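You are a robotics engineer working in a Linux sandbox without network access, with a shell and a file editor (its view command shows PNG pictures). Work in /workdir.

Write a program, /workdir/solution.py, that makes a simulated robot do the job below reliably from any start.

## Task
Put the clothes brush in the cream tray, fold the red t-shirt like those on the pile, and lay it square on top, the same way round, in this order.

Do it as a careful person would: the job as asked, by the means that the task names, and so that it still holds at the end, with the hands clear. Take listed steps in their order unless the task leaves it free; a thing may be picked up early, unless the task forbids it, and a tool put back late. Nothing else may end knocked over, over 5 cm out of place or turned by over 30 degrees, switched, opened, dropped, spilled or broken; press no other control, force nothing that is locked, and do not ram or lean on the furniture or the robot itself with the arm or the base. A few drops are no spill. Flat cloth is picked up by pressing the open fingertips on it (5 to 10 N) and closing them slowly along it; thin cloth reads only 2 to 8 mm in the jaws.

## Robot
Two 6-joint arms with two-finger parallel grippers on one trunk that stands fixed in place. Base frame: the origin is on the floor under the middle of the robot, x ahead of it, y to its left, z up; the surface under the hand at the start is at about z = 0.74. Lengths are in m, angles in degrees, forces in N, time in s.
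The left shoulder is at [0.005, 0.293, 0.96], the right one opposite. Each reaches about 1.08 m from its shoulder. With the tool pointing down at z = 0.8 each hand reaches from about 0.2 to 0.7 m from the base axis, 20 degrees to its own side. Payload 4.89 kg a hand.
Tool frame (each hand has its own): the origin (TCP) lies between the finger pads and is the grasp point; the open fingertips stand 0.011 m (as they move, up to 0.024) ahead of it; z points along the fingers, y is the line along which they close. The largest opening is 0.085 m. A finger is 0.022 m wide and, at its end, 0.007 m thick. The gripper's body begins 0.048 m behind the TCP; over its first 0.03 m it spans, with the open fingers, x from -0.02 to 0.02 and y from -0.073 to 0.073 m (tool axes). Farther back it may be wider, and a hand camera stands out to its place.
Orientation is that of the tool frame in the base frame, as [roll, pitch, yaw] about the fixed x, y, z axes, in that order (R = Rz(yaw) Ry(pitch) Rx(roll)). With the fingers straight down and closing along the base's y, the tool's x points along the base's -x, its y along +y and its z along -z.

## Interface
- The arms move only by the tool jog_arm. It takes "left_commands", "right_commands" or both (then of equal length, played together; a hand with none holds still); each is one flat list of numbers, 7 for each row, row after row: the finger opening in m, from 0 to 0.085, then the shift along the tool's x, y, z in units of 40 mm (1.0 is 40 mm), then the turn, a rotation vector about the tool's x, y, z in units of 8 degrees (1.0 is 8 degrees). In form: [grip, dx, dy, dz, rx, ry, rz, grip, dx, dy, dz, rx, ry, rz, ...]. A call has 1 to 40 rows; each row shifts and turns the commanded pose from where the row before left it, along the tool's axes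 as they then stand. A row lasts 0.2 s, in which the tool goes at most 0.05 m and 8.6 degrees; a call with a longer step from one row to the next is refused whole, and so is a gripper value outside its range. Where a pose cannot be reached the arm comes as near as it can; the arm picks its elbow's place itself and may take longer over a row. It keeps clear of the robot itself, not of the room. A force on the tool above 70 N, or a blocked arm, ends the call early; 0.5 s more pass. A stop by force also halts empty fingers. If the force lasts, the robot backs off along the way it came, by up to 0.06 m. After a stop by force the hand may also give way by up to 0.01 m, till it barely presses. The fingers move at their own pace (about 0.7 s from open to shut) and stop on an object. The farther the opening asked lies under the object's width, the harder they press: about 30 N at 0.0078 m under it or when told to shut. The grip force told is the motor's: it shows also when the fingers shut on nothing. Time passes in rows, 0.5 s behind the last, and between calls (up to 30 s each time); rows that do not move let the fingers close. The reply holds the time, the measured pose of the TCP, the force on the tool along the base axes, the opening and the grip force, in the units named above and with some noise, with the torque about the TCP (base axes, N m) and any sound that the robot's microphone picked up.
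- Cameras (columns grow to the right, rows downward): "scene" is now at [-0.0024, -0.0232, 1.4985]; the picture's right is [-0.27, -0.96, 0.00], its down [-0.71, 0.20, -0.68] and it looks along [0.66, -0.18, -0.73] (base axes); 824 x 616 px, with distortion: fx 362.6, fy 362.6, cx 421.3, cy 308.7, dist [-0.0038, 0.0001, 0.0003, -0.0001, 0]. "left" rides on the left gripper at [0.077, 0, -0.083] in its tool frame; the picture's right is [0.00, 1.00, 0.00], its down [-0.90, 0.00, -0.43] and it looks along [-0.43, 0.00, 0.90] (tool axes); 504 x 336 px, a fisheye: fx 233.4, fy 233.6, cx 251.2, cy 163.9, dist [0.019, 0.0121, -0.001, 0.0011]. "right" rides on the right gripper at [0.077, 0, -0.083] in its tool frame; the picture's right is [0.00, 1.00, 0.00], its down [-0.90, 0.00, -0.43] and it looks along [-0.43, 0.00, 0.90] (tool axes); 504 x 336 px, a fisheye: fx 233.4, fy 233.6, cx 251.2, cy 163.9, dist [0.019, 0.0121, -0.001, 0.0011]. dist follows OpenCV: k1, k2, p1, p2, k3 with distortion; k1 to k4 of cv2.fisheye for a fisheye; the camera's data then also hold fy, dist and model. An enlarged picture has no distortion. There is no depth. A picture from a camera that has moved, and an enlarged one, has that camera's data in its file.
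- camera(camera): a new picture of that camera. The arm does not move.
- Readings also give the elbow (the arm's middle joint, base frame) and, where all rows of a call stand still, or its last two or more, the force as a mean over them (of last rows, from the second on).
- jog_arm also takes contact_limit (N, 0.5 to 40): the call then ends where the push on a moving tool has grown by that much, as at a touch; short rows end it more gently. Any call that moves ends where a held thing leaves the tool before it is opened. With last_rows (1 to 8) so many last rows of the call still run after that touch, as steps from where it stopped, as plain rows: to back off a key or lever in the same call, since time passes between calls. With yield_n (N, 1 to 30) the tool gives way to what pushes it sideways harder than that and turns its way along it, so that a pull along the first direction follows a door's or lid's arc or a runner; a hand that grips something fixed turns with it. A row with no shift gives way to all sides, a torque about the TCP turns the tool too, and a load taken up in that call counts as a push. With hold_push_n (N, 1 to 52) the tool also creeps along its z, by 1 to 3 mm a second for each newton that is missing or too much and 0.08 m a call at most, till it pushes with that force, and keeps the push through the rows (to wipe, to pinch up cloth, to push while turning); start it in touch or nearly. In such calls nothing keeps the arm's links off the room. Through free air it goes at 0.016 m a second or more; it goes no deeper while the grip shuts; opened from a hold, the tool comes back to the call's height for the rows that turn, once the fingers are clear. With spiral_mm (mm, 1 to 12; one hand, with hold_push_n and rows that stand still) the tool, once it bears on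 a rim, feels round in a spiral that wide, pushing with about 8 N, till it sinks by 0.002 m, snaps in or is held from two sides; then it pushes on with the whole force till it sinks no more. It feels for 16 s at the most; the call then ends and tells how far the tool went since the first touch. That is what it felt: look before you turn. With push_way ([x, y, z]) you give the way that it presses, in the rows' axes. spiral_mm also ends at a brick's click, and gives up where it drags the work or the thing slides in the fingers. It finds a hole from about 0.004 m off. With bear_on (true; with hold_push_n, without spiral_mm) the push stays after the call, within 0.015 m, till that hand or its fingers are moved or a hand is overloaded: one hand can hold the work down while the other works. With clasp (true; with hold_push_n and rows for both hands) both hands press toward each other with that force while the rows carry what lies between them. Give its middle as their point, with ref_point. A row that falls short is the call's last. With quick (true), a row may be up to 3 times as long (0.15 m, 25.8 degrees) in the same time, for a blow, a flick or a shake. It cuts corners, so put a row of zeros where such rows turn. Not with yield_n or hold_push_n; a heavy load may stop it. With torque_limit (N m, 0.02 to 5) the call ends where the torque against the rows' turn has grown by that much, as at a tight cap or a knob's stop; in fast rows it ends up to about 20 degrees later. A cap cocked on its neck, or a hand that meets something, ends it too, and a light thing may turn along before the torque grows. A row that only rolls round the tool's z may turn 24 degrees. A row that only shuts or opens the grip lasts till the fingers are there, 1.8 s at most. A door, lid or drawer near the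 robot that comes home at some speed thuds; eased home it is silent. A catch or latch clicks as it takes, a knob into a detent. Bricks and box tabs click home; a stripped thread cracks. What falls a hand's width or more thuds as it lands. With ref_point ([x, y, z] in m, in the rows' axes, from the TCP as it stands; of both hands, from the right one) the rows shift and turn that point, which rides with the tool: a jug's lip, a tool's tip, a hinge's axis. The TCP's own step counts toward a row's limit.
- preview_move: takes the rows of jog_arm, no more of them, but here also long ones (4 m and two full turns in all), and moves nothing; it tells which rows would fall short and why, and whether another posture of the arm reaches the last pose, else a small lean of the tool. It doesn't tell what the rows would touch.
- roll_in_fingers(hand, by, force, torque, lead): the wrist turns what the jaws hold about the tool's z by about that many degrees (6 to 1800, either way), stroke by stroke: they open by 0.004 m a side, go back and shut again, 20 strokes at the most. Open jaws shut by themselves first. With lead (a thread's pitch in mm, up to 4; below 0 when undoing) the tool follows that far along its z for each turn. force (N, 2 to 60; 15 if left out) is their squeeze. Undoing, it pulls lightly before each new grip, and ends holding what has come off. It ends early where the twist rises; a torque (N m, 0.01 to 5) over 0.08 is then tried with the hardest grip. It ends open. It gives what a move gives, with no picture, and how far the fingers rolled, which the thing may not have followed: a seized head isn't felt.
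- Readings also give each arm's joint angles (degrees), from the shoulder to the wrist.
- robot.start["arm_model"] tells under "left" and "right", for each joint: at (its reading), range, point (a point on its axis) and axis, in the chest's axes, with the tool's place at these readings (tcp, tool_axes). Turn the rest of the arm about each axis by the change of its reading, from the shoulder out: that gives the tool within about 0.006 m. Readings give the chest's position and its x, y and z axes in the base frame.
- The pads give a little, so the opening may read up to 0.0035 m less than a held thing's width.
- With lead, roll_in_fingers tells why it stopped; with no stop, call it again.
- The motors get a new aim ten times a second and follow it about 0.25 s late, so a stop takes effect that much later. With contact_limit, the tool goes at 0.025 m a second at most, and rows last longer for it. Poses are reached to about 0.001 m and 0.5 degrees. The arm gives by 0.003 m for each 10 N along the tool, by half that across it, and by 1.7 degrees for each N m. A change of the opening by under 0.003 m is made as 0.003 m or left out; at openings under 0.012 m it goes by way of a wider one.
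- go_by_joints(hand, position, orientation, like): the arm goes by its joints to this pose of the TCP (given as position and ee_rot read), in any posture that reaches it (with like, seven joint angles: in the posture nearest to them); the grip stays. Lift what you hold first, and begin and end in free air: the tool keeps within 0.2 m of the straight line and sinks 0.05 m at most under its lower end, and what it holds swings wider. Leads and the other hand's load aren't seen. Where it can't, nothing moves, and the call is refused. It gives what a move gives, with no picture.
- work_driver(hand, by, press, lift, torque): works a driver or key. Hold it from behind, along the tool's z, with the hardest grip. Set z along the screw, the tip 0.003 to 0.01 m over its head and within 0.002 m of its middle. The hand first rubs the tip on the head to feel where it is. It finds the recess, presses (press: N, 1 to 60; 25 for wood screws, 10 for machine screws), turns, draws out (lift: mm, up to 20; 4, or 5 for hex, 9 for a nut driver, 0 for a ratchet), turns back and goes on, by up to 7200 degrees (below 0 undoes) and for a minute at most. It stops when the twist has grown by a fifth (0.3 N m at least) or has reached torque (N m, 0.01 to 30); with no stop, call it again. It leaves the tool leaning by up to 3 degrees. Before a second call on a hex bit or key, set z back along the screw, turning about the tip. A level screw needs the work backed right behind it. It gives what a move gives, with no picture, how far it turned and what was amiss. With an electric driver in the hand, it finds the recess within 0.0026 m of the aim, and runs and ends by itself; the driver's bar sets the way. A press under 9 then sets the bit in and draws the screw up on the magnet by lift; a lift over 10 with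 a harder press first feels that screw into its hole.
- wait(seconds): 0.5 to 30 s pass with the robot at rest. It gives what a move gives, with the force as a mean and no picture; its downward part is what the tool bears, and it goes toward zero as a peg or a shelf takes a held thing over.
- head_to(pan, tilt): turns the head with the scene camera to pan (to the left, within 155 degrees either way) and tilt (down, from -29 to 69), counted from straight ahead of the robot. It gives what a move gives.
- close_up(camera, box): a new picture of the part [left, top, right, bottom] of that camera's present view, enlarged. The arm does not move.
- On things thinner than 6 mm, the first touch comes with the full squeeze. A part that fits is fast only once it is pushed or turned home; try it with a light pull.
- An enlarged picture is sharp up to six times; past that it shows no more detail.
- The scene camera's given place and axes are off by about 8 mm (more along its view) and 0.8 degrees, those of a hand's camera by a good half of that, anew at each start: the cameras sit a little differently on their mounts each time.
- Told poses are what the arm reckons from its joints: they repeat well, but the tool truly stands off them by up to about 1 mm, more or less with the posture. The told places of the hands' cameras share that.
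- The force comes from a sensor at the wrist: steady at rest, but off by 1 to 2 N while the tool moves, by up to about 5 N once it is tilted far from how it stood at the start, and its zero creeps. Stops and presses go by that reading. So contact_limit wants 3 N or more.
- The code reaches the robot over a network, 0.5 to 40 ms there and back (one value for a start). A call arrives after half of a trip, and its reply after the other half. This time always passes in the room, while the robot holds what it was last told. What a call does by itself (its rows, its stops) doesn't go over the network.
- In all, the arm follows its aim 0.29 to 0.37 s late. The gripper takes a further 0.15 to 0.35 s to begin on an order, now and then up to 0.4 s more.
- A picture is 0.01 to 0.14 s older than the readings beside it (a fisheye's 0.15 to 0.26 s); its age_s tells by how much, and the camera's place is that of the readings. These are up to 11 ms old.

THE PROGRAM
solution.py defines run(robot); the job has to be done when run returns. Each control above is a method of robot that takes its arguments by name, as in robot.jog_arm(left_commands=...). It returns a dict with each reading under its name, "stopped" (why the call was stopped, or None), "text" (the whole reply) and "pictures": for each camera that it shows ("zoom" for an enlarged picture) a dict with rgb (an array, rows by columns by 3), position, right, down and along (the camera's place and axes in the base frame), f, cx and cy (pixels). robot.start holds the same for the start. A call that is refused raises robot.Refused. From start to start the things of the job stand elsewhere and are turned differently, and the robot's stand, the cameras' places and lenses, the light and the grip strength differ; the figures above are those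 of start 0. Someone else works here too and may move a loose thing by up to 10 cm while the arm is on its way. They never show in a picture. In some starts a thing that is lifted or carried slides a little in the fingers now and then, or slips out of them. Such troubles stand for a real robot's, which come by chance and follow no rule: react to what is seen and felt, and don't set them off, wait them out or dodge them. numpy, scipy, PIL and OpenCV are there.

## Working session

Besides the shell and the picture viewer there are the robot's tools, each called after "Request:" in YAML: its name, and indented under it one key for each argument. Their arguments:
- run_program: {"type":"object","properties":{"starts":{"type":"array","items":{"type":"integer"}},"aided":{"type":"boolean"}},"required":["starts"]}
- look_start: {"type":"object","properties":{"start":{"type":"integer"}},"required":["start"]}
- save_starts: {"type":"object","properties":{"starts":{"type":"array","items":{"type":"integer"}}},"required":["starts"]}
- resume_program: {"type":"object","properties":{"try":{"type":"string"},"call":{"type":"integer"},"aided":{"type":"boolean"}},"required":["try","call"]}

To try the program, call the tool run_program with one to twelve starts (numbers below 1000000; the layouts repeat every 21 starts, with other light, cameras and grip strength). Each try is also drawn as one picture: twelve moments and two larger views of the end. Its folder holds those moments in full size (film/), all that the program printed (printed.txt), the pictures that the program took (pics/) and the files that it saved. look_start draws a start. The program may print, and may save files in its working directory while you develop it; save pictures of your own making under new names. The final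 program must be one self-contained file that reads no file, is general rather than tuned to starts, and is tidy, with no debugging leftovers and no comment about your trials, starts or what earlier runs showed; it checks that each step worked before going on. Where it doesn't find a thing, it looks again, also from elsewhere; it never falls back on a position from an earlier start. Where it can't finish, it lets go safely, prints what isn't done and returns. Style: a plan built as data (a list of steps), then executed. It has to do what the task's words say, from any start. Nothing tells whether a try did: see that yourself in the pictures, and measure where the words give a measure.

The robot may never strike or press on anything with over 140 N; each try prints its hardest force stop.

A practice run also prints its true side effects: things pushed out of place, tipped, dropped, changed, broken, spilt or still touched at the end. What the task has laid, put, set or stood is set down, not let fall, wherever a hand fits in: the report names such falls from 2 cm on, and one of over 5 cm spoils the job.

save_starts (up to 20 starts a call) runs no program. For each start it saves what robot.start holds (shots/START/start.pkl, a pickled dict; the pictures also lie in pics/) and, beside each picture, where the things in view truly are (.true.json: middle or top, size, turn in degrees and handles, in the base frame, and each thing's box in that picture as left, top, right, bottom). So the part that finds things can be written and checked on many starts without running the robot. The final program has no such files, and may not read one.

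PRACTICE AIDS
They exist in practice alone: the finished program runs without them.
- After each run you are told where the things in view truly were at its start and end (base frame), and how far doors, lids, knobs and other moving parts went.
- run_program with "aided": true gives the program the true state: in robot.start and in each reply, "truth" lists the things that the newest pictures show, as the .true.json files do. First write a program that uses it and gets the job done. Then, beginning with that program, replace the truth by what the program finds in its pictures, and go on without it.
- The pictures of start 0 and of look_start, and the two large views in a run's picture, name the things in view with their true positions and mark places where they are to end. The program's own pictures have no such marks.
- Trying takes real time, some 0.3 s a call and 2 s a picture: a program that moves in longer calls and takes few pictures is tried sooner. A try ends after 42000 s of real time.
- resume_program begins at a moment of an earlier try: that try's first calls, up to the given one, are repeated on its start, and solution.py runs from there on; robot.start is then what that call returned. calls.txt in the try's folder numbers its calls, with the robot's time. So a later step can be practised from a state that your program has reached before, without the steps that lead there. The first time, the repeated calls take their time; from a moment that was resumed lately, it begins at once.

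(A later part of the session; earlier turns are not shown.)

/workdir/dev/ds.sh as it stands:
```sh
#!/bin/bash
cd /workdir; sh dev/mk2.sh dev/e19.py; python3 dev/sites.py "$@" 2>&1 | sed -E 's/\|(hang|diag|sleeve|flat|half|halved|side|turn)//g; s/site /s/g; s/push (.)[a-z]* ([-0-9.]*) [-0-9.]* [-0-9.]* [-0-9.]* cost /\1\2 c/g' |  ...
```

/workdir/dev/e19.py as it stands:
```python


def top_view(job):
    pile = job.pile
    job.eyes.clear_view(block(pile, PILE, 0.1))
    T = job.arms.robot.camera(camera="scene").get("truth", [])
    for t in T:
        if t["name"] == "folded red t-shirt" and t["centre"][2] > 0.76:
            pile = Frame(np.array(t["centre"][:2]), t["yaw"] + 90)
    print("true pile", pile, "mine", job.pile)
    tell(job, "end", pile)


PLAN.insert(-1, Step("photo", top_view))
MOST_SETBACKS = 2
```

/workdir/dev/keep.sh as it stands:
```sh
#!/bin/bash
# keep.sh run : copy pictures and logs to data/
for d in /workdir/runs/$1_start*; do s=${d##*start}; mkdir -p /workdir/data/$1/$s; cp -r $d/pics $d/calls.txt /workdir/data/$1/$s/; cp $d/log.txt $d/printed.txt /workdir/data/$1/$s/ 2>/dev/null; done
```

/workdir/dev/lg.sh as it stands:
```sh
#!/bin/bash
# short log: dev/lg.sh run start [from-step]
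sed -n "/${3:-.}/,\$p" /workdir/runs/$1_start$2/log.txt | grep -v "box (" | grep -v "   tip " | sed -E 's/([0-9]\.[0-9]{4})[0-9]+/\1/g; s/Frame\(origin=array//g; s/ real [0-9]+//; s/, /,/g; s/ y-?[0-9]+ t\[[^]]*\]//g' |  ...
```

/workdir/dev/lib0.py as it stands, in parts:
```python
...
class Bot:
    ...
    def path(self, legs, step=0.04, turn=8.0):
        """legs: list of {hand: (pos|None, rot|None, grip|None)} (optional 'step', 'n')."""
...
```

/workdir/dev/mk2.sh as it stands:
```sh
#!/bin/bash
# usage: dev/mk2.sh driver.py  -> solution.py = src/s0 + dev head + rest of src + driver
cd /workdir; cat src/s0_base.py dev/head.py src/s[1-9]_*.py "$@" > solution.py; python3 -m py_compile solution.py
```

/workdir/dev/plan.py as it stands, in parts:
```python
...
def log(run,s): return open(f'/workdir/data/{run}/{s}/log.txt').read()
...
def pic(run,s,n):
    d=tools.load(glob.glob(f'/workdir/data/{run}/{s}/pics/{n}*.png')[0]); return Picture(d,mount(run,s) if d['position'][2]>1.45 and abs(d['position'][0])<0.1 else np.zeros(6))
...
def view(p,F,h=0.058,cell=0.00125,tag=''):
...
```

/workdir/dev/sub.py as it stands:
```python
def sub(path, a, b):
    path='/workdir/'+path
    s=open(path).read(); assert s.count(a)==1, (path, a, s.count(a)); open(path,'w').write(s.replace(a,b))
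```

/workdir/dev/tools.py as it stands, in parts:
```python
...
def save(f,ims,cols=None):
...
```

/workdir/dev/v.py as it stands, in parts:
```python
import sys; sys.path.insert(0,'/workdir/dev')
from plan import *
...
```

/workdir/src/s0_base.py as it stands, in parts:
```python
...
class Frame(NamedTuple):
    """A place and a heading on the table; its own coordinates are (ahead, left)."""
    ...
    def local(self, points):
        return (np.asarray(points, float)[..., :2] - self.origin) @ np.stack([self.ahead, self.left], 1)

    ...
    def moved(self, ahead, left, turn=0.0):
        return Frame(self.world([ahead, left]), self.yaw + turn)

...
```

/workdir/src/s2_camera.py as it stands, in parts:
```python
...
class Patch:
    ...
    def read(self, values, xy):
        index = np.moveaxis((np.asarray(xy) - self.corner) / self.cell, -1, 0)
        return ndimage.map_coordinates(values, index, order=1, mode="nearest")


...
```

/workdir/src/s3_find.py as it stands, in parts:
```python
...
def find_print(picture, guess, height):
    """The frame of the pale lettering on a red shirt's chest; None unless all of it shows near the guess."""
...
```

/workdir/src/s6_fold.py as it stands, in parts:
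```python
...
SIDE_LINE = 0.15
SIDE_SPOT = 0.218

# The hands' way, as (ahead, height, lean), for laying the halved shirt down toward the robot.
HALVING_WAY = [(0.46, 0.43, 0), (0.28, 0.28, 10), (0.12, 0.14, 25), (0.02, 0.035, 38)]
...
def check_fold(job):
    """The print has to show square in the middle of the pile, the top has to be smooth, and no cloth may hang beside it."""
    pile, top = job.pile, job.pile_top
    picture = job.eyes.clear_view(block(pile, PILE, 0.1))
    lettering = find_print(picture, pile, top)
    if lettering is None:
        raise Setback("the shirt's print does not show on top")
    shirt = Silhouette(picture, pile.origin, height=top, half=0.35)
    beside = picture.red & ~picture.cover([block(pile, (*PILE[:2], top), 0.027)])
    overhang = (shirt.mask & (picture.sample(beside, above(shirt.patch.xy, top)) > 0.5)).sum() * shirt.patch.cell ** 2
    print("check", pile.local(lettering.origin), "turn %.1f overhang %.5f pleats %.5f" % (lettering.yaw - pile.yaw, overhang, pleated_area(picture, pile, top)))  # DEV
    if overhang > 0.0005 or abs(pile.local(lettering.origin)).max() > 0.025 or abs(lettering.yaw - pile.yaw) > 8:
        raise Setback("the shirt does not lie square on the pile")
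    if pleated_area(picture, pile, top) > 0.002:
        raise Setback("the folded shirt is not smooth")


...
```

View /tmp/m.png

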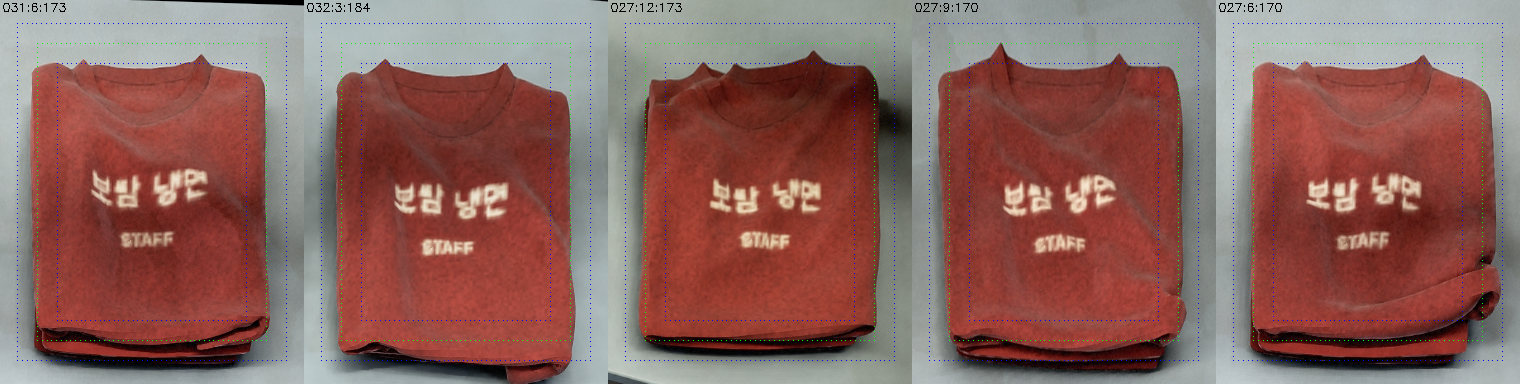

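```bash
cd /workdir && cat > /tmp/ed.py <<'EOF'
import sys; sys.path.insert(0,'/workdir/dev')
from sub import sub
sub('src/s6_fold.py','''    lettering = find_print(picture, pile, top)
''','''    chest = pile.moved(PRINT_ON_FOLD, 0)
    lettering = find_print(picture, chest, top)
''')
sub('src/s6_fold.py','abs(pile.local(lettering.origin)).max() > 0.025 or abs(lettering.yaw - pile.yaw) > 8','abs(chest.local(lettering.origin)).max() > 0.025 or abs(lettering.yaw - pile.yaw) > 18')
sub('src/s6_fold.py','SIDE_SPOT = 0.218\n','SIDE_SPOT = 0.218\nPRINT_ON_FOLD = -0.015\n')
EOF
python3 /tmp/ed.py; sh dev/ds.sh 0 11 16 17 18 10 14 15 1 8
```

```text
0 t 147 s2|s24|s30|s27|s62|r0.400 c33|ov0.06,0.03|r-0.400 c4 {}
11 t 149 r-0.079 c3|s19|s13|s103|s139|s139|r0.329 c103|ov0.04,-0.08|r-0.250 c4 {'arms': 1}
16 t 151 r-0.140 c4|s7|s11|s23|s33|s50|r0.320 c26|ov-0.06,-0.06|r-0.180 c4 {}
17 t 141 l-0.129 c4|s22|s8|s43|s84|s151|r0.129 c28|ov-0.21,-0.19 {}
18 t 141 s13|s12|s59|s46|s82|r0.170 c34|ov-0.14,-0.21|l-0.170 c4 {}
10 t 147 r-0.096 c8|s12|s12|s22|s42|s53|r0.236 c29|ov-0.18,-0.13|r-0.140 c15 {}
14 t 141 r-0.199 c4|s3|s4|s17|s3|s30|r0.199 c13|ov-0.30,-0.21 {}
15 t 149 r-0.102 c4|s6|s5|s19|s17|s37|r0.202 c24|ov-0.16,-0.18|l-0.100 c4 {}
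1 t 141 s16|s11|s107|s54|s102|r0.100 c23|ov-0.22,-0.23|r-0.100 c4 {}
8 t 150 r-0.079 c4|s5|s7|s17|s23|s37|r0.199 c14|ov-0.18,-0.18|l-0.120 c4 {}
```

Request:
run_program:
  starts: [42,53,58,59,60,52,56,57,43,50]
  aided: true

```text
start 42: the program ran to its end; ended at 309 s after 174 calls; force stops 0; side effects: none; picture: runs/033_start42/film.png
truly, at the start (base frame, m): clothes brush middle [0.693, -0.649, 0.794], turned -73.0 degrees; staff tray top [0.581, 0.167, 0.744], turned -88.0 degrees; red t-shirt middle [0.716, -0.3, 0.781], its own corners (two of the hem, then the upper outer ends) [[0.573, -0.295, 0.742], [0.711, -0.283, 0.741], [0.653, -0.398, 0.743], [0.628, -0.243, 0.741]], the middle of its top edge [0.853, -0.272, 0.749], 13% lying open; cream tray middle [0.581, 0.167, 0.751], turned -88.0 degrees
truly, at the end (base frame, m): clothes brush middle [0.586, 0.169, 0.759], turned -88.0 degrees; staff tray top [0.581, 0.167, 0.744], turned -88.0 degrees; red t-shirt middle [0.701, -0.7, 0.79], its own corners (two of the hem, then the upper outer ends) [[0.83, -0.562, 0.792], [0.753, -0.685, 0.784], [0.743, -0.633, 0.78], [0.775, -0.676, 0.791]], the middle of its top edge [0.903, -0.685, 0.781], 31% lying open; cream tray middle [0.581, 0.167, 0.751], turned -88.0 degrees

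start 53: the program ran to its end; ended at 327 s after 195 calls; force stops 0; side effects: none; picture: runs/033_start53/film.png
truly, at the start (base frame, m): clothes brush middle [0.849, -0.331, 0.794], turned -56.0 degrees; staff tray top [0.643, 0.474, 0.744], turned -84.0 degrees; red t-shirt middle [0.786, 0.006, 0.781], its own corners (two of the hem, then the upper outer ends) [[0.649, 0.046, 0.742], [0.786, 0.024, 0.741], [0.702, -0.074, 0.743], [0.714, 0.083, 0.741]], the middle of its top edge [0.926, 0.0, 0.749], 13% lying open; cream tray middle [0.643, 0.474, 0.751], turned -84.0 degrees
truly, at the end (base frame, m): clothes brush middle [0.642, 0.478, 0.759], turned -83.0 degrees; staff tray top [0.643, 0.474, 0.744], turned -84.0 degrees; red t-shirt middle [0.88, -0.39, 0.79], its own corners (two of the hem, then the upper outer ends) [[0.971, -0.257, 0.789], [0.95, -0.382, 0.785], [0.907, -0.322, 0.78], [0.938, -0.346, 0.788]], the middle of its top edge [1.063, -0.32, 0.781], 31% lying open; folded red t-shirt middle [0.916, -0.384, 0.769], turned -67.0 degrees; folded red t-shirt middle [0.935, -0.367, 0.749], turned -71.0 degrees; cream tray middle [0.643, 0.474, 0.751], turned -84.0 degrees

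start 58: the program ran to its end; ended at 246 s after 137 calls; force stops 0; side effects: none; picture: runs/033_start58/film.png
truly, at the start (base frame, m): clothes brush middle [0.748, -0.393, 0.794], turned -77.0 degrees; staff tray top [0.592, 0.309, 0.744], turned -84.0 degrees; red t-shirt middle [0.714, -0.145, 0.781], its own corners (two of the hem, then the upper outer ends) [[0.589, -0.075, 0.742], [0.718, -0.127, 0.741], [0.615, -0.204, 0.743], [0.662, -0.054, 0.741]], the middle of its top edge [0.85, -0.181, 0.749], 13% lying open; cream tray middle [0.592, 0.309, 0.751], turned -84.0 degrees; folded red t-shirt middle [0.791, -0.458, 0.769], turned -87.0 degrees; folded red t-shirt middle [0.809, -0.469, 0.749], turned -90.0 degrees
truly, at the end (base frame, m): clothes brush middle [0.593, 0.312, 0.759], turned -84.0 degrees; staff tray top [0.592, 0.309, 0.744], turned -84.0 degrees; red t-shirt middle [0.755, -0.449, 0.79], its own corners (two of the hem, then the upper outer ends) [[0.887, -0.361, 0.787], [0.862, -0.48, 0.782], [0.797, -0.411, 0.785], [0.819, -0.44, 0.784]], the middle of its top edge [0.951, -0.434, 0.781], 31% lying open; cream tray middle [0.592, 0.309, 0.751], turned -84.0 degrees

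start 59: the program ran to its end; ended at 229 s after 133 calls; force stops 0; side effects: none; picture: runs/033_start59/film.png
truly, at the start (base frame, m): clothes brush middle [0.733, -0.137, 0.794], turned -75.0 degrees; staff tray top [0.608, 0.577, 0.744], turned -83.0 degrees; red t-shirt middle [0.825, 0.163, 0.781], its own corners (two of the hem, then the upper outer ends) [[0.682, 0.158, 0.742], [0.819, 0.181, 0.741], [0.77, 0.061, 0.743], [0.733, 0.214, 0.741]], the middle of its top edge [0.96, 0.202, 0.749], 13% lying open; cream tray middle [0.608, 0.577, 0.751], turned -83.0 degrees; folded red t-shirt middle [0.779, -0.2, 0.769], turned -85.0 degrees; folded red t-shirt middle [0.797, -0.209, 0.749], turned -88.0 degrees
truly, at the end (base frame, m): clothes brush middle [0.615, 0.584, 0.759], turned -84.0 degrees; staff tray top [0.608, 0.577, 0.744], turned -83.0 degrees; red t-shirt middle [0.743, -0.188, 0.79], its own corners (two of the hem, then the upper outer ends) [[0.871, -0.096, 0.791], [0.839, -0.211, 0.789], [0.783, -0.132, 0.78], [0.806, -0.173, 0.786]], the middle of its top edge [0.939, -0.174, 0.781], 32% lying open; folded red t-shirt middle [0.773, -0.187, 0.769], turned -83.0 degrees; folded red t-shirt middle [0.792, -0.188, 0.749], turned -85.0 degrees

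start 60: the program ran to its end; ended at 364 s after 216 calls; force stops 0; side effects: none; picture: runs/033_start60/film.png
truly, at the start (base frame, m): clothes brush middle [0.675, -0.393, 0.794], turned -70.0 degrees; staff tray top [0.726, 0.48, 0.744], turned -96.0 degrees; red t-shirt middle [0.8, -0.007, 0.781], its own corners (two of the hem, then the upper outer ends) [[0.682, 0.073, 0.742], [0.806, 0.011, 0.741], [0.696, -0.057, 0.743], [0.756, 0.088, 0.741]], the middle of its top edge [0.933, -0.055, 0.749], 13% lying open
truly, at the end (base frame, m): clothes brush middle [0.731, 0.485, 0.759], turned -95.0 degrees; staff tray top [0.726, 0.48, 0.744], turned -96.0 degrees; red t-shirt middle [0.95, 0.042, 0.755], its own corners (two of the hem, then the upper outer ends) [[0.663, 0.267, 0.743], [0.757, -0.036, 0.742], [0.934, -0.061, 0.759], [1.082, 0.277, 0.747]], the middle of its top edge [0.999, -0.061, 0.753], 45% lying open; cream tray middle [0.726, 0.48, 0.751], turned -96.0 degrees; folded red t-shirt middle [0.721, -0.45, 0.769], turned -80.0 degrees; folded red t-shirt middle [0.735, -0.448, 0.749], turned -82.0 degrees
SETBACK check_fold the folded shirt is not smooth
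SETBACK lay_flat the shirt's near edge is not straight

start 52: the program ran to its end; ended at 390 s after 227 calls; force stops 0; side effects: none; picture: runs/033_start52/film.png
truly, at the start (base frame, m): clothes brush middle [0.804, -0.356, 0.794], turned -88.0 degrees; staff tray top [0.676, 0.414, 0.744], turned -90.0 degrees; red t-shirt middle [0.862, -0.019, 0.781], its own corners (two of the hem, then the upper outer ends) [[0.725, 0.019, 0.742], [0.862, -0.001, 0.741], [0.779, -0.1, 0.743], [0.79, 0.057, 0.741]], the middle of its top edge [1.003, -0.023, 0.749], 13% lying open; cream tray middle [0.676, 0.414, 0.751], turned -90.0 degrees
truly, at the end (base frame, m): clothes brush middle [0.679, 0.417, 0.759], turned -90.0 degrees; staff tray top [0.676, 0.414, 0.744], turned -90.0 degrees; red t-shirt middle [0.973, 0.12, 0.752], its own corners (two of the hem, then the upper outer ends) [[0.625, 0.345, 0.744], [0.961, 0.285, 0.76], [0.928, -0.046, 0.749], [1.048, 0.26, 0.751]], the middle of its top edge [1.03, -0.086, 0.748], 42% lying open; folded red t-shirt middle [0.828, -0.416, 0.769], turned -91.0 degrees; cream tray middle [0.676, 0.414, 0.751], turned -90.0 degrees; folded red t-shirt middle [0.845, -0.422, 0.749], turned -93.0 degrees
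SETBACK check_fold the folded shirt is not smooth
SETBACK lay_flat the shirt does not lie flat

start 56: the program ran to its end; ended at 248 s after 157 calls; force stops 0; side effects: none; picture: runs/033_start56/film.png
truly, at the start (base frame, m): clothes brush middle [0.612, -0.323, 0.794], turned -93.0 degrees; staff tray top [0.454, 0.355, 0.744], turned -91.0 degrees; red t-shirt middle [0.578, 0.013, 0.781], its own corners (two of the hem, then the upper outer ends) [[0.444, 0.064, 0.742], [0.579, 0.031, 0.741], [0.488, -0.06, 0.743], [0.513, 0.095, 0.741]], the middle of its top edge [0.717, -0.004, 0.749], 13% lying open; folded red t-shirt middle [0.635, -0.398, 0.769], turned -104.0 degrees; folded red t-shirt middle [0.649, -0.406, 0.749], turned -106.0 degrees; cream tray middle [0.454, 0.355, 0.751], turned -91.0 degrees
truly, at the end (base frame, m): clothes brush middle [0.456, 0.358, 0.759], turned -91.0 degrees; staff tray top [0.454, 0.355, 0.744], turned -91.0 degrees; red t-shirt middle [0.61, -0.379, 0.79], its own corners (two of the hem, then the upper outer ends) [[0.751, -0.334, 0.795], [0.701, -0.435, 0.783], [0.674, -0.352, 0.78], [0.673, -0.381, 0.784]], the middle of its top edge [0.807, -0.422, 0.781], 32% lying open; cream tray middle [0.454, 0.355, 0.751], turned -91.0 degrees

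start 57: the program ran to its end; ended at 361 s after 209 calls; force stops 0; side effects: none; picture: runs/033_start57/film.png
truly, at the start (base frame, m): clothes brush middle [0.709, -0.317, 0.794], turned -74.0 degrees; staff tray top [0.512, 0.415, 0.744], turned -85.0 degrees; red t-shirt middle [0.605, 0.022, 0.781], its own corners (two of the hem, then the upper outer ends) [[0.462, 0.005, 0.742], [0.597, 0.039, 0.741], [0.558, -0.084, 0.743], [0.509, 0.065, 0.741]], the middle of its top edge [0.736, 0.072, 0.749], 13% lying open; cream tray middle [0.512, 0.415, 0.751], turned -85.0 degrees; folded red t-shirt middle [0.755, -0.38, 0.769], turned -85.0 degrees; folded red t-shirt middle [0.773, -0.386, 0.749], turned -88.0 degrees
truly, at the end (base frame, m): clothes brush middle [0.509, 0.418, 0.759], turned -85.0 degrees; staff tray top [0.512, 0.415, 0.744], turned -85.0 degrees; red t-shirt middle [0.731, -0.378, 0.79], its own corners (two of the hem, then the upper outer ends) [[0.868, -0.27, 0.781], [0.836, -0.375, 0.788], [0.762, -0.32, 0.78], [0.802, -0.35, 0.78]], the middle of its top edge [0.918, -0.373, 0.781], 31% lying open
SETBACK lay_flat the shirt's near edge is not straight

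start 43: the program ran to its end; ended at 363 s after 210 calls; force stops 0; side effects: none; picture: runs/033_start43/film.png
truly, at the start (base frame, m): clothes brush middle [0.723, -0.331, 0.794], turned -80.0 degrees; staff tray top [0.69, 0.476, 0.744], turned -93.0 degrees; red t-shirt middle [0.809, 0.129, 0.781], its own corners (two of the hem, then the upper outer ends) [[0.68, 0.189, 0.742], [0.812, 0.147, 0.741], [0.714, 0.063, 0.743], [0.75, 0.215, 0.741]], the middle of its top edge [0.948, 0.102, 0.749], 13% lying open; cream tray middle [0.69, 0.476, 0.751], turned -93.0 degrees
truly, at the end (base frame, m): clothes brush middle [0.693, 0.482, 0.759], turned -93.0 degrees; staff tray top [0.69, 0.476, 0.744], turned -93.0 degrees; red t-shirt middle [0.93, 0.055, 0.748], its own corners (two of the hem, then the upper outer ends) [[0.561, 0.236, 0.742], [0.686, -0.226, 0.743], [0.986, -0.231, 0.743], [1.024, 0.362, 0.753]], the middle of its top edge [0.973, 0.089, 0.746], 69% lying open; cream tray middle [0.69, 0.476, 0.751], turned -93.0 degrees; folded red t-shirt middle [0.759, -0.4, 0.769], turned -92.0 degrees; folded red t-shirt middle [0.776, -0.401, 0.749], turned -93.0 degrees
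SETBACK check_fold the folded shirt is not smooth
SETBACK lay_flat the shirt does not lie flat

start 50: the program ran to its end; ended at 228 s after 136 calls; force stops 0; side effects: none; picture: runs/033_start50/film.png
truly, at the start (base frame, m): clothes brush middle [0.658, -0.372, 0.794], turned -76.0 degrees; staff tray top [0.553, 0.391, 0.744], turned -86.0 degrees; red t-shirt middle [0.704, 0.03, 0.781], its own corners (two of the hem, then the upper outer ends) [[0.578, 0.097, 0.742], [0.707, 0.048, 0.741], [0.606, -0.031, 0.743], [0.649, 0.12, 0.741]], the middle of its top edge [0.841, -0.003, 0.749], 13% lying open; cream tray middle [0.553, 0.391, 0.751], turned -86.0 degrees; folded red t-shirt middle [0.702, -0.436, 0.769], turned -87.0 degrees; folded red t-shirt middle [0.72, -0.444, 0.749], turned -89.0 degrees
truly, at the end (base frame, m): clothes brush middle [0.554, 0.392, 0.759], turned -85.0 degrees; staff tray top [0.553, 0.391, 0.744], turned -86.0 degrees; red t-shirt middle [0.673, -0.429, 0.79], its own corners (two of the hem, then the upper outer ends) [[0.792, -0.339, 0.788], [0.748, -0.437, 0.792], [0.733, -0.366, 0.78], [0.741, -0.422, 0.788]], the middle of its top edge [0.879, -0.42, 0.781], 32% lying open; folded red t-shirt middle [0.7, -0.434, 0.769], turned -85.0 degrees
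```

```bash
cd /workdir; sh dev/keep.sh 033; for s in 42 53 58 59 60 52 56 57 43 50; do echo "--- $s"; grep -A1 "^end" data/033/$s/log.txt | grep truth | sed -E 's/.*\]\] (0\.[0-9]+ 0\.[0-9]+)/\1/'; grep "^check \|follow\|^length" data/033/$s/log.txt | cut -c1-150; grep -n "close_up" data/033/$s/calls.txt | tail -4 | cut -c1-40 | tr '\n' ' '; echo; done
```

```text
--- 42
0.31 0.819 [[0.15, 0.143], [-0.181, 0.142], [-0.221, -0.135], [0.146, -0.128]]
length 0.375 [ 0.    -0.002 -0.004 -0.009  0.003 -0.001  0.    -0.002 -0.001  0.
   follow [-0.011  0.035 -3.571] 0.0020
check [-0.032  0.002] turn -3.9 overhang 0.00012 pleats 0.00006
164:164 278.3 s close_up 165:165 278.3 s close_up 170:170 296.8 s close_up 174:174 308.9 s close_up 
--- 53
0.31 0.816 [[0.142, 0.151], [-0.18, 0.148], [-0.211, -0.133], [0.136, -0.141]]
length 0.378 [ 0.     0.003  0.003 -0.003  0.004 -0.001  0.    -0.005 -0.004 -0.005
   follow [ -0.026   0.059 -12.842] 0.0024
check [-0.027  0.   ] turn -5.4 overhang 0.00000 pleats 0.00020
183:183 296.4 s close_up 187:187 309.0 s close_up 191:191 317.9 s close_up 195:195 327.3 s close_up 
--- 58
0.32 0.814 [[0.159, 0.151], [-0.167, 0.154], [-0.2, -0.138], [0.146, -0.137]]
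length 0.369 [-0.002 -0.002  0.     0.004 -0.002 -0.003  0.    -0.002  0.003  0.006
   follow [-0.003  0.022 -1.267] 0.0015
check [-0.032  0.011] turn 0.2 overhang 0.00000 pleats 0.00028
128:128 232.3 s close_up 131:131 232.4 s close_up 132:132 232.4 s close_up 137:137 246.1 s close_up 
--- 59
0.32 0.814 [[0.145, 0.145], [-0.185, 0.149], [-0.203, -0.139], [0.147, -0.141]]
length 0.375 [-0.003  0.     0.001  0.    -0.004 -0.006 -0.003 -0.004 -0.001  0.005
   follow [-0. -0.  0.] 0.0008
check [-0.035  0.002] turn -2.5 overhang 0.00000 pleats 0.00075
115:115 197.9 s close_up 129:129 228.4 s close_up 132:132 228.6 s close_up 133:133 228.6 s close_up 
--- 60
0.31 0.823 [[0.156, 0.151], [-0.176, 0.144], [-0.194, -0.128], [0.143, -0.145]]
length 0.368 [-0.007 -0.007 -0.003 -0.001 -0.004 -0.003  0.     0.     0.004  0.009
   follow [ 0.008 -0.026  5.775] 0.0013
check [-0.028 -0.   ] turn 0.5 overhang 0.00000 pleats 0.00347
179:179 298.6 s close_up 192:192 326.3 s close_up 210:210 359.0 s close_up 216:216 364.4 s close_up 
--- 52
0.31 0.812 [[-0.186, 0.146], [-0.21, -0.132], [0.164, -0.119], [0.131, 0.147]]
length 0.377 [ 0.013  0.012  0.01   0.     0.01   0.001  0.    -0.003 -0.003 -0.003
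   follow [ 0. -0. -0.] 0.0008
check [-0.028 -0.005] turn -5.0 overhang 0.00000 pleats 0.00234
196:196 333.6 s close_up 217:217 373.6 s close_up 223:223 379.3 s close_up 227:227 389.9 s close_up 
--- 56
0.32 0.818 [[-0.178, 0.147], [-0.191, -0.139], [0.156, -0.14], [0.16, 0.151]]
length 0.367 [-0.003 -0.002 -0.001 -0.     0.001  0.     0.    -0.001  0.001  0.008
   follow [ 0. -0.  0.] 0.0011
check [-0.026  0.008] turn 8.7 overhang 0.00000 pleats 0.00038
137:137 215.2 s close_up 153:153 247.6 s close_up 156:156 247.7 s close_up 157:157 247.8 s close_up 
--- 57
0.3 0.819 [[0.15, 0.151], [-0.176, 0.149], [-0.194, -0.135], [0.146, -0.143]]
length 0.357 [ 0.008  0.007  0.006 -0.006 -0.007 -0.005 -0.001  0.     0.006 -0.01
   follow [-0. -0.  0.] 0.0008
check [-0.035  0.003] turn 1.0 overhang 0.00000 pleats 0.00119
201:201 350.3 s close_up 204:204 350.4 s close_up 205:205 350.4 s close_up 209:209 360.8 s close_up 
--- 43
0.3 0.835 [[0.153, 0.135], [-0.186, 0.149], [-0.191, -0.133], [0.142, -0.149]]
length 0.383 [ 0.001  0.     0.003  0.003  0.001 -0.001  0.001  0.     0.001 -0.001
   follow [ 0. -0. -0.] 0.0007
check [-0.024  0.008] turn -5.8 overhang 0.00000 pleats 0.00244
181:181 304.8 s close_up 192:192 330.7 s close_up 204:204 357.5 s close_up 210:210 362.7 s close_up 
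--- 50
0.32 0.82 [[0.152, 0.157], [-0.188, 0.142], [-0.201, -0.135], [0.16, -0.139]]
length 0.378 [ 0.     0.    -0.002 -0.005  0.001 -0.001  0.    -0.002  0.     0.005
   follow [ 0. -0.  0.] 0.0007
check [-0.024  0.003] turn 1.4 overhang 0.00000 pleats 0.00191
127:127 217.4 s close_up 130:130 217.5 s close_up 131:131 217.5 s close_up 136:136 228.3 s close_up 
```

```bash
cd /workdir && cat > dev/packs.py <<'EOF'
"""packs.py run start... : rectified packet views taken by the photo step"""
import sys; sys.path.insert(0,'/workdir/dev')
from plan import *
run=sys.argv[1]; ims=[]
def photos(run,s):
    calls=open(f'/workdir/data/{run}/{s}/calls.txt').read().strip().split('\n')
    files=sorted(glob.glob(f'/workdir/data/{run}/{s}/pics/*.png'))
    L=log(run,s); out=[]
    for F,t in re.findall(r'true pile (Frame.*?) mine.*?\nend t ([0-9.]+)',L,re.S):
        ks=[int(c.split()[0]) for c in calls if 'close_up' in c and float(c.split()[1])>=float(t)-0.3]
        out.append((eval(F),ks[0]))
    return out,files
if __name__=='__main__':
  for s in sys.argv[2:]:
    out,files=photos(run,s)
    for F,k in out:
        names=[os.path.basename(f) for f in files]
        # the photo step: zoom, scene, scene, zoom
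        idx=[i for i in range(len(names)-3) if 'zoom' in names[i] and 'scene' in names[i+1] and 'scene' in names[i+2] and 'zoom' in names[i+3] and int(names[i+3][:3])-int(names[i][:3])==3]
        i=min(idx,key=lambda i:abs(int(names[i][:3])-k))
        n=names[i][:3]; ims.append(view(pic(run,s,n),F,tag=f'{s}:{n}'))
  tools.save('/tmp/m.png',ims,min(len(ims),5))
EOF
python3 dev/packs.py 033 42 53 58 59 60 52 56 57 43 50; grep -h "true pile" data/033/*/log.txt | sed -E 's/Frame\(origin=array//g' | cut -c1-120
```

```text
true pile ([ 0.643, -0.306]), yaw=9.0) mine ([ 0.645, -0.303]), yaw=9.844848121173044)
true pile ([ 0.756, -0.293]), yaw=0.0) mine ([ 0.754, -0.291]), yaw=-0.7517281920583514)
true pile ([ 0.681, -0.314]), yaw=4.0) mine ([ 0.68 , -0.311]), yaw=4.705451850380001)
true pile ([ 0.823, -0.283]), yaw=-5.0) mine ([ 0.823, -0.283]), yaw=-5.282748599962929)
true pile ([ 0.79 , -0.153]), yaw=21.0) mine ([ 0.787, -0.149]), yaw=21.39255517849395)
true pile ([ 0.63, -0.39]), yaw=-12.21007533072185) mine ([ 0.63, -0.39]), yaw=-12.21007533072185)
true pile ([ 0.723, -0.28 ]), yaw=7.0) mine ([ 0.722, -0.277]), yaw=6.668078216685217)
true pile ([ 0.742, -0.281]), yaw=6.0) mine ([ 0.745, -0.277]), yaw=5.324593034131652)
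true pile ([ 0.773, -0.187]), yaw=7.0) mine ([ 0.773, -0.186]), yaw=6.87237042287822)
true pile ([ 0.684, -0.309]), yaw=11.0) mine ([ 0.683, -0.304]), yaw=10.791730021973905)Traceback (most recent call last):
  File "/workdir/dev/packs.py", line 20, in <module>
    i=min(idx,key=lambda i:abs(int(names[i][:3])-k))
ValueError: min() iterable argument is empty
```

View /tmp/m.png

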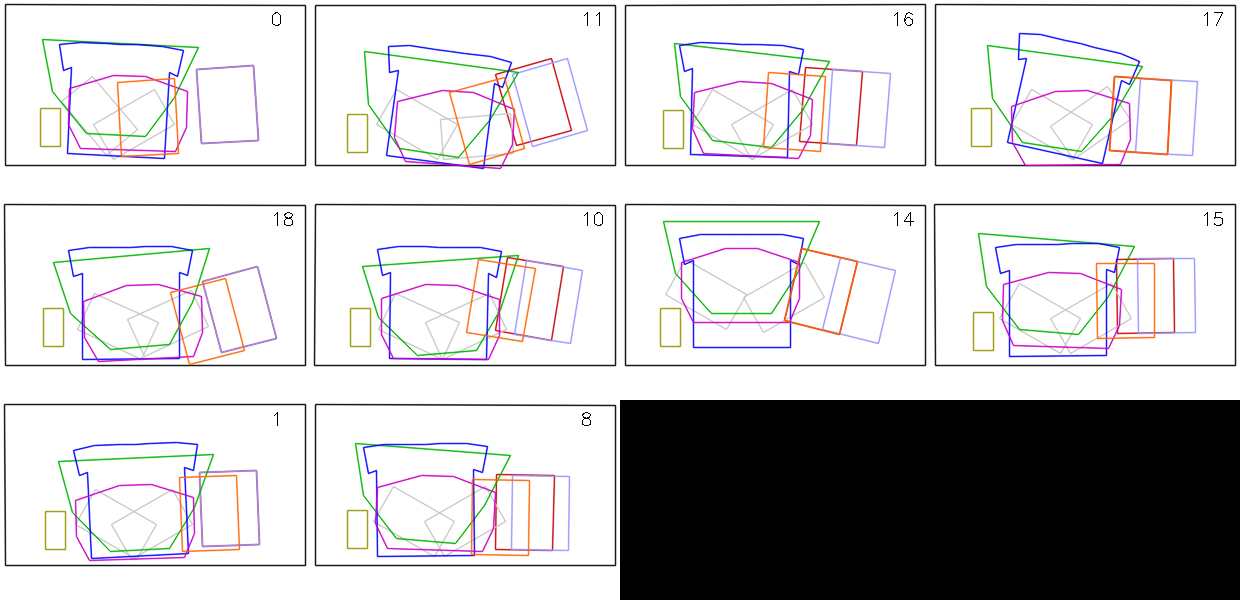

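```bash
cd /workdir && tail -12 data/033/42/calls.txt | cut -c1-80; ls data/033/42/pics | grep png | tail -8 | tr '\n' ' '; grep "^end" data/033/42/log.txt | cut -c1-40; ls runs/033_start42 runs/033_start42/film
```

```text
163 278.2 s camera
164 278.3 s close_up
165 278.3 s close_up
166 280.0 s jog_arm
167 289.0 s jog_arm
168 290.2 s jog_arm
169 296.8 s jog_arm
170 296.8 s close_up
171 302.7 s jog_arm
172 304.4 s jog_arm
173 308.9 s jog_arm
174 308.9 s close_up
184_scene.png 188_zoom.png 189_scene.png 190_scene.png 191_zoom.png 192_zoom.png 198_zoom.png 202_zoom.png end t 278.2 real 3912 | l [0.581, 0.119,
runs/033_start42:
calls.txt
film
film.png
log.txt
pics
printed.txt
solution.py

runs/033_start42/film:
00_0s.png
01_20s.png
02_35s.png
03_66s.png
04_97s.png
05_121s.png
06_139s.png
07_172s.png
08_211s.png
09_264s.png
10_278s.png
11_309s.png
```

```bash
cd /workdir && cat > dev/packs.py <<'EOF'
"""packs.py run start... : rectified packet views taken by the photo step"""
import sys; sys.path.insert(0,'/workdir/dev')
from plan import *
def pic_times(run,s):
    calls=[c.split() for c in open(f'/workdir/data/{run}/{s}/calls.txt').read().strip().split('\n')]
    names=[os.path.basename(f) for f in sorted(glob.glob(f'/workdir/data/{run}/{s}/pics/*.png'))]
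    calls=[c for c in calls if c[3] in('close_up','camera')]
    names=names[-len(calls):]
    return [(float(c[1]),n) for c,n in zip(calls,names)]
def photos(run,s):
    out=[]; pt=pic_times(run,s)
    for F,t in re.findall(r'true pile (Frame.*?) mine.*?\nend t ([0-9.]+)',log(run,s),re.S):
        out.append((eval(F),[n for tt,n in pt if tt>=float(t)-0.3 and 'zoom' in n][0][:3]))
    return out
if __name__=='__main__':
  run=sys.argv[1]; ims=[]
  for s in sys.argv[2:]:
    for F,n in photos(run,s): ims.append(view(pic(run,s,n),F,tag=f'{s}:{n}'))
  tools.save('/tmp/m.png',ims,min(len(ims),5))
EOF
python3 dev/packs.py 033 42 53 58 59 60 52 56 57 43 50
```

```text
(no output)
```

View /tmp/m.png

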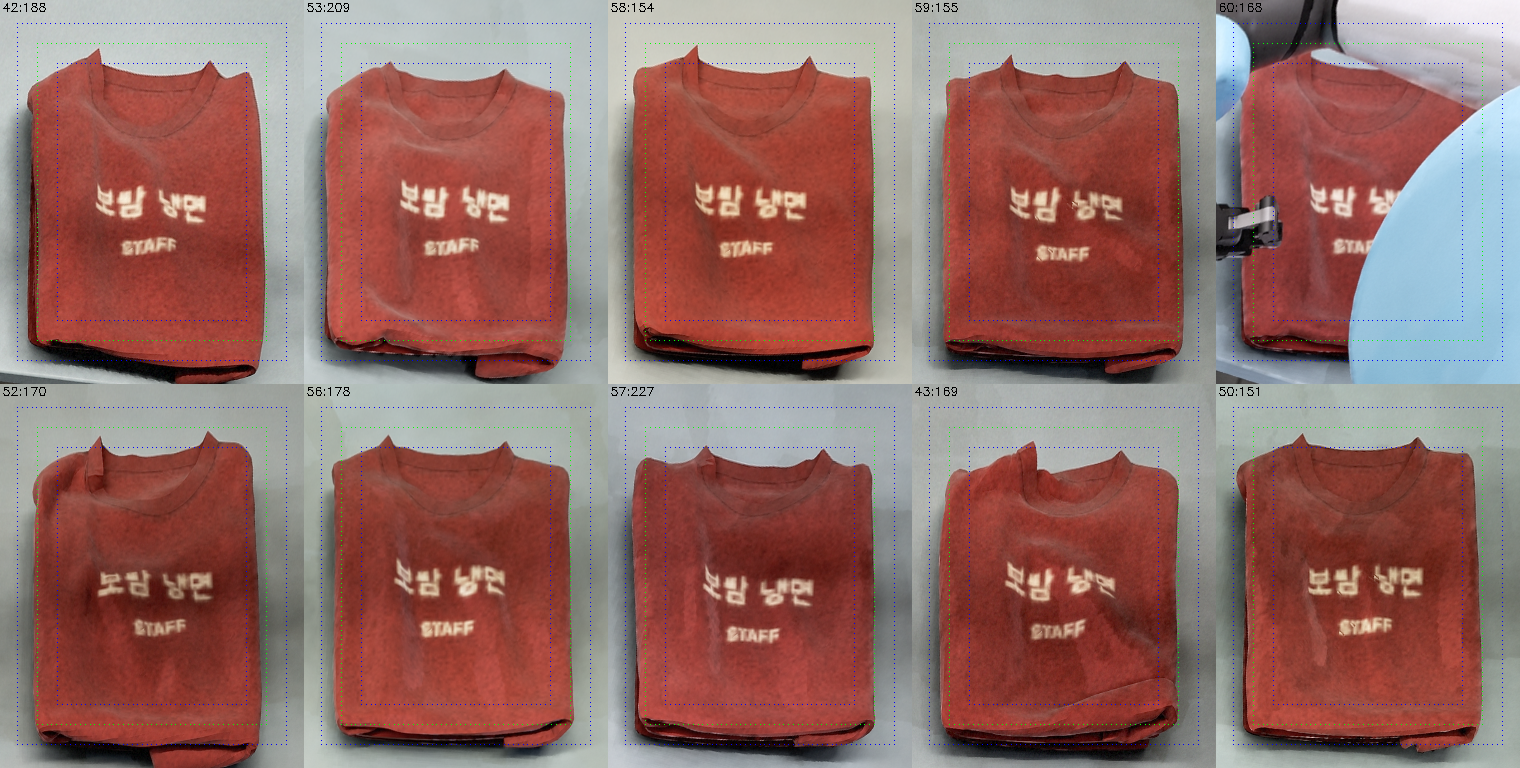

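```bash
cd /workdir && for s in 42 53 58 59 60 52 56 57 43 50; do echo -n "$s: "; grep -o "^half hold w [0-9.]* T [0-9.]*\|^side hold w [0-9.]* T [0-9.]*" data/033/$s/log.txt | tr '\n' ' '; grep -c STOPPED data/033/$s/log.txt; done; grep STOPPED data/033/*/log.txt | cut -c1-260; W=230 sh dev/lg.sh 033 60 "== fold_onto" | head -60
```

```text
42: half hold w 0.476 T 3.6 side hold w 0.266 T 3.4 1
53: half hold w 0.475 T 3.4 side hold w 0.252 T 4.3 4
58: half hold w 0.480 T 3.2 side hold w 0.268 T 3.3 1
59: half hold w 0.482 T 3.8 side hold w 0.259 T 1.8 0
60: half hold w 0.471 T 4.1 side hold w 0.277 T 1.2 3
52: half hold w 0.471 T 5.3 side hold w 0.267 T 5.0 1
56: half hold w 0.466 T 3.0 side hold w 0.277 T 2.1 1
57: half hold w 0.467 T 4.0 side hold w 0.281 T 0.8 1
43: half hold w 0.466 T 5.1 side hold w 0.259 T 4.2 0
50: half hold w 0.467 T 3.9 side hold w 0.264 T 3.9 1
data/033/42/log.txt:STOPPED 290.2 stopped in row 3 (right hand): the held thing left the tool; the commanded pose is now the measured one ['stopped in row 3 (right hand): the held thing left the tool; the commanded pose is now the measured one']
data/033/50/log.txt:STOPPED 225.3 stopped in row 3 (left hand): the held thing left the tool; the commanded pose is now the measured one ['stopped in row 3 (left hand): the held thing left the tool; the commanded pose is now the measured one']
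data/033/52/log.txt:STOPPED 35.0 stopped in row 19 (right hand): the held thing left the tool; the commanded pose is now the measured one ['stopped in row 19 (right hand): the held thing left the tool; the commanded pose is now the measured one']
data/033/53/log.txt:STOPPED 32.3 stopped in row 6 (right hand): the held thing left the tool; the commanded pose is now the measured one ['stopped in row 6 (right hand): the held thing left the tool; the commanded pose is now the measured one']
data/033/53/log.txt:STOPPED 47.9 stopped in row 5 (right hand): the held thing left the tool; the commanded pose is now the measured one ['stopped in row 5 (right hand): the held thing left the tool; the commanded pose is now the measured one']
data/033/53/log.txt:STOPPED 251.7 stopped in row 4 (left hand): the held thing left the tool; the commanded pose is now the measured one ['stopped in row 4 (left hand): the held thing left the tool; the commanded pose is now the measured one']
data/033/53/log.txt:STOPPED 304.7 stopped in row 3 (right hand): the held thing left the tool; the commanded pose is now the measured one ['stopped in row 3 (right hand): the held thing left the tool; the commanded pose is now the measured one']
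data/033/56/log.txt:STOPPED 71.3 stopped in row 3 (right hand): the held thing left the tool; the commanded pose is now the measured one ['stopped in row 3 (right hand): the held thing left the tool; the commanded pose is now the measured one']
data/033/57/log.txt:STOPPED 40.7 stopped in row 23 (right hand): the held thing left the tool; the commanded pose is now the measured one ['stopped in row 23 (right hand): the held thing left the tool; the commanded pose is now the measured one']
data/033/58/log.txt:STOPPED 241.7 stopped in row 3 (right hand): the held thing left the tool; the commanded pose is now the measured one ['stopped in row 3 (right hand): the held thing left the tool; the commanded pose is now the measured one']
data/033/60/log.txt:STOPPED 237.1 None ['left hand out of reach, approached as far as the arm can: row 5 (row 5: the arm would meet the other arm; short by 0.018 m and 6.0 degrees)']
data/033/60/log.txt:STOPPED 250.1 stopped in row 3 (left hand): the held thing left the tool; the commanded pose is now the measured one ['stopped in row 3 (left hand): the held thing left the tool; the commanded pose is now the measured one']
data/033/60/log.txt:STOPPED 335.1 stopped in row 1 (right hand): the held thing left the tool; the commanded pose is now the measured one ['stopped in row 1 (right hand): the held thing left the tool; the commanded pose is now the measured one']
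== fold_onto_pile 205.8
   follow [ 0.008 -0.026  5.775] 0.0013
pinch {'left': (-2,30,'z 0.0015',9.2,0.0048,9.6),'right': (-2,30,'z 0.0015',7.3,0.0064,17.9)} 215.7
   lifted {'left': (0.0048,9.0),'right': (0.0064,17.8)}
taut 0.277 T 2.4 219.2
side hold w 0.277 T 1.2 t 223.0 | l [0.446,0.036,1.289] F[1.9,1.1,-0.7] o0.0044 g8.8 | r [0.714,0.08,1.286] F[-0.4,0.3,-1.6] o0.0064 g17.6
     truth [[0.123,0.39,0.475],[0.098,0.401,0.125],[0.04,0.365,0.038],[0.046,0.407,0.354],[0.179,0.362,0.385]] 0.08 1.285 [[0.19,0.37],[-0.172,0.42],[-0.157,0.307],[0.178,0.334]]
turn t 228.1 | l [0.555,-0.512,1.072] F[-0.7,0.2,1.2] o0.0044 g7.2 | r [0.822,-0.472,1.086] F[-2.2,-1.1,-1.0] o0.006 g17.0
     truth [[0.122,-0.202,0.272],[0.084,-0.025,0.048],[0.023,0.054,0.045],[0.047,-0.178,0.149],[0.176,-0.213,0.187]] 0.22 1.083 [[0.004,0.071],[-0.197,-0.063],[-0.165,-0.226],[0.179,-0.245]]
== top_view 235.1
STOPPED 237.1 None ['left hand out of reach,approached as far as the arm can: row 5 (row 5: the arm would meet the other arm; short by 0.018 m and 6.0 degrees)']
true pile ([ 0.684,-0.309]),yaw=11.0) mine ([ 0.683,-0.304]),yaw=10.7917)
end t 237.1 | l [0.482,-0.139,0.944] F[-2.2,-0.8,0.7] o0.0253 g0.0 | r [0.705,-0.109,0.971] F[0.3,-1.5,-0.6] o0.0248 g0.1
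     truth [[0.117,0.085,0.048],[0.084,-0.019,0.041],[0.025,0.059,0.04],[0.048,0.022,0.043],[0.176,-0.002,0.041]] 0.31 0.823 [[0.156,0.151],[-0.176,0.144],[-0.194,-0.128],[0.143,-0.145]]
== check_fold 237.1
   print 850 [ 0.656 -0.31 ] [0.025 0.037] 14.0
check [-0.028 -0.   ] turn 0.5 overhang 0.0000 pleats 0.0034
Could not get the shirt square on the pile: the folded shirt is not smooth.
failed t 240.5 | l [0.648,0.08,1.02] F[-0.2,-0.2,0.1] o0.0253 g0.1 | r [0.581,-0.12,1.141] F[0.0,-0.2,0.0] o0.0248 g0.1
     truth [[0.783,-0.203,0.788],[0.77,-0.312,0.781],[0.697,-0.246,0.78],[0.727,-0.278,0.783],[0.857,-0.277,0.781]] 0.31 0.823 
== make_room 243.7
   box [0.395 0.309] contrast 0.78 ([ 0.679,-0.311]),yaw=10.25)
push left -0.143 0.013 0.0 30.0 cost 2
STOPPED 250.1 stopped in row 3 (left hand): the held thing left the tool; the commanded pose is now the measured one ['stopped in row 3 (left hand): the held thing left the tool; the commanded pose is now the measured one']
   box [0.395 0.309] contrast 0.74 ([ 0.714,-0.45 ]),yaw=7.75)
== open_out 253.0
pinch {'right': (8,0,'z 0.0415',5.6,0.0039,38.9)} 261.1
   lifted {'right': (0.0039,38.8)}
   site 13 ([0.652,0.026]),yaw=-71.25)
rough 0.748 {'left': Pose(pos=array([0.771,0.395,0.96 ]),yaw=-116.25,tilt=array([-26.537,-53.812]),grip=0.085)}
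hang 0.732 t 275.2 | l [0.769,0.396,0.964] F[-1.8,-1.8,0.6] o0.0851 g0.0 | r [0.744,-0.267,1.3] F[0.4,0.5,-1.7] o0.0039 g38.4
     truth [[0.598,-0.047,0.742],[0.692,-0.163,0.741],[0.762,-0.283,1.006],[0.752,-0.257,0.848],[0.779,-0.241,1.224]] 0.13 1.294 
pinch {'left': (-84,0,'z 0.0000',5.8,0.0039,38.6)} 281.9
   lifted {'left': (0.0039,38.9)}
   site 12 ([0.655,0.056]),yaw=53.75)
rough 0.716 {'right': Pose(pos=array([ 0.569,-0.331, 0.96 ]),yaw=83.75,tilt=array([ 7.621,69.584]),grip=0.085)}
hang 0.720 t 298.6 | l [0.829,0.31,1.286] F[-0.8,0.6,-0.6] o0.0037 g38.8 | r [0.568,-0.332,0.961] F[1.1,1.3,-0.7] o0.0849 g0.0
     truth [[0.818,0.318,1.267],[0.788,0.33,0.863],[0.636,0.024,0.751],[0.882,0.282,0.745],[0.734,0.09,0.742]] 0.17 1.285 
pinch {'right': (55,0,'z 0.0040',9.7,0.0076,13.8)} 306.6
   lifted {'right': (0.0071,12.4)}
   site 57 ([0.579,0.049]),yaw=0)
taut 0.707 T 2.3 315.0
diag hold t 315.0 | l [0.528,0.402,1.279] F[0.0,-1.9,-0.4] o0.0037 g38.5 | r [0.529,-0.305,1.281] F[-0.3,2.7,-1.0] o0.0069 g12.0
     truth [[0.508,0.402,1.267],[0.535,0.14,0.924],[0.485,-0.299,1.184],[0.545,0.017,0.923],[0.543,-0.257,1.17]] 0.13 1.283 
diag laid t 326.3 | l [0.66,0.421,1.02] F[0.5,-0.5,0.3] o0.0396 g0.1 | r [0.82,-0.42,1.021] F[-0.7,0.2,0.1] o0.0407 g0.1
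     truth [[1.03,0.402,0.749],[0.743,0.132,0.742],[0.986,-0.304,0.759],[0.757,0.009,0.743],[1.005,-0.254,0.749]] 0.49 0.793 
   fit 0.028 shift -0.115 [0.068 0.228] [ 0.594 -0.243] [[0.3677,-0.0244],[-0.0047,-0.3524]] seen [0.085 0.138 0.207 0.245 0.285 0.263 0.269 0.201 0.117 0.028]
sleeves {'left': (array([0.784,0.029]),-35.4490),'right': (array([ 1.111,-0.286]),161.9305)}
== lay_flat 326.3
   site 51 ([0.537,0.084]),yaw=-5)
pinch {'left': (-35,0,'z -0.0000',8.8,0.0037,39.2),'right': (12,40,'z -0.0022',5.3,0.0,24.9)} 334.2
STOPPED 335.1 stopped in row 1 (right hand): the held thing left the tool; the commanded pose is now the measured one ['stopped in row 1 (right hand): the held thing left the tool; the commanded pose is now the measured one']
   lifted {'left': (0.0037,39.3),'right': (0.0,24.8)}
pinch {'right': (-8,40,'z -0.0017',5.5,0.0039,15.4)} 341.1
   lifted {'right': (0.0039,14.4)}
taut 0.467 T 3.5 348.8
sleeve hold t 348.8 | l [0.458,0.324,1.394] F[-0.5,-3.3,-0.6] o0.0037 g39.0 | r [0.416,-0.141,1.394] F[0.6,3.7,-0.9] o0.0032 g26.5
     truth [[0.477,0.283,0.857],[0.511,-0.001,0.94],[0.361,-0.036,1.296],[0.445,0.319,1.364],[0.384,-0.038,1.347]] 0.12 1.419 
flat laid t 359.0 | l [0.74,0.42,1.019] F[-0.3,-0.2,0.2] o0.0407 g0.1 | r [0.81,-0.287,1.022] F[-0.6,0.4,0.1] o0.04 g0.0
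     truth [[0.663,0.267,0.743],[0.757,-0.036,0.742],[0.934,-0.061,0.759],[1.082,0.277,0.747],[0.999,-0.061,0.753]] 0.45 0.793 
```

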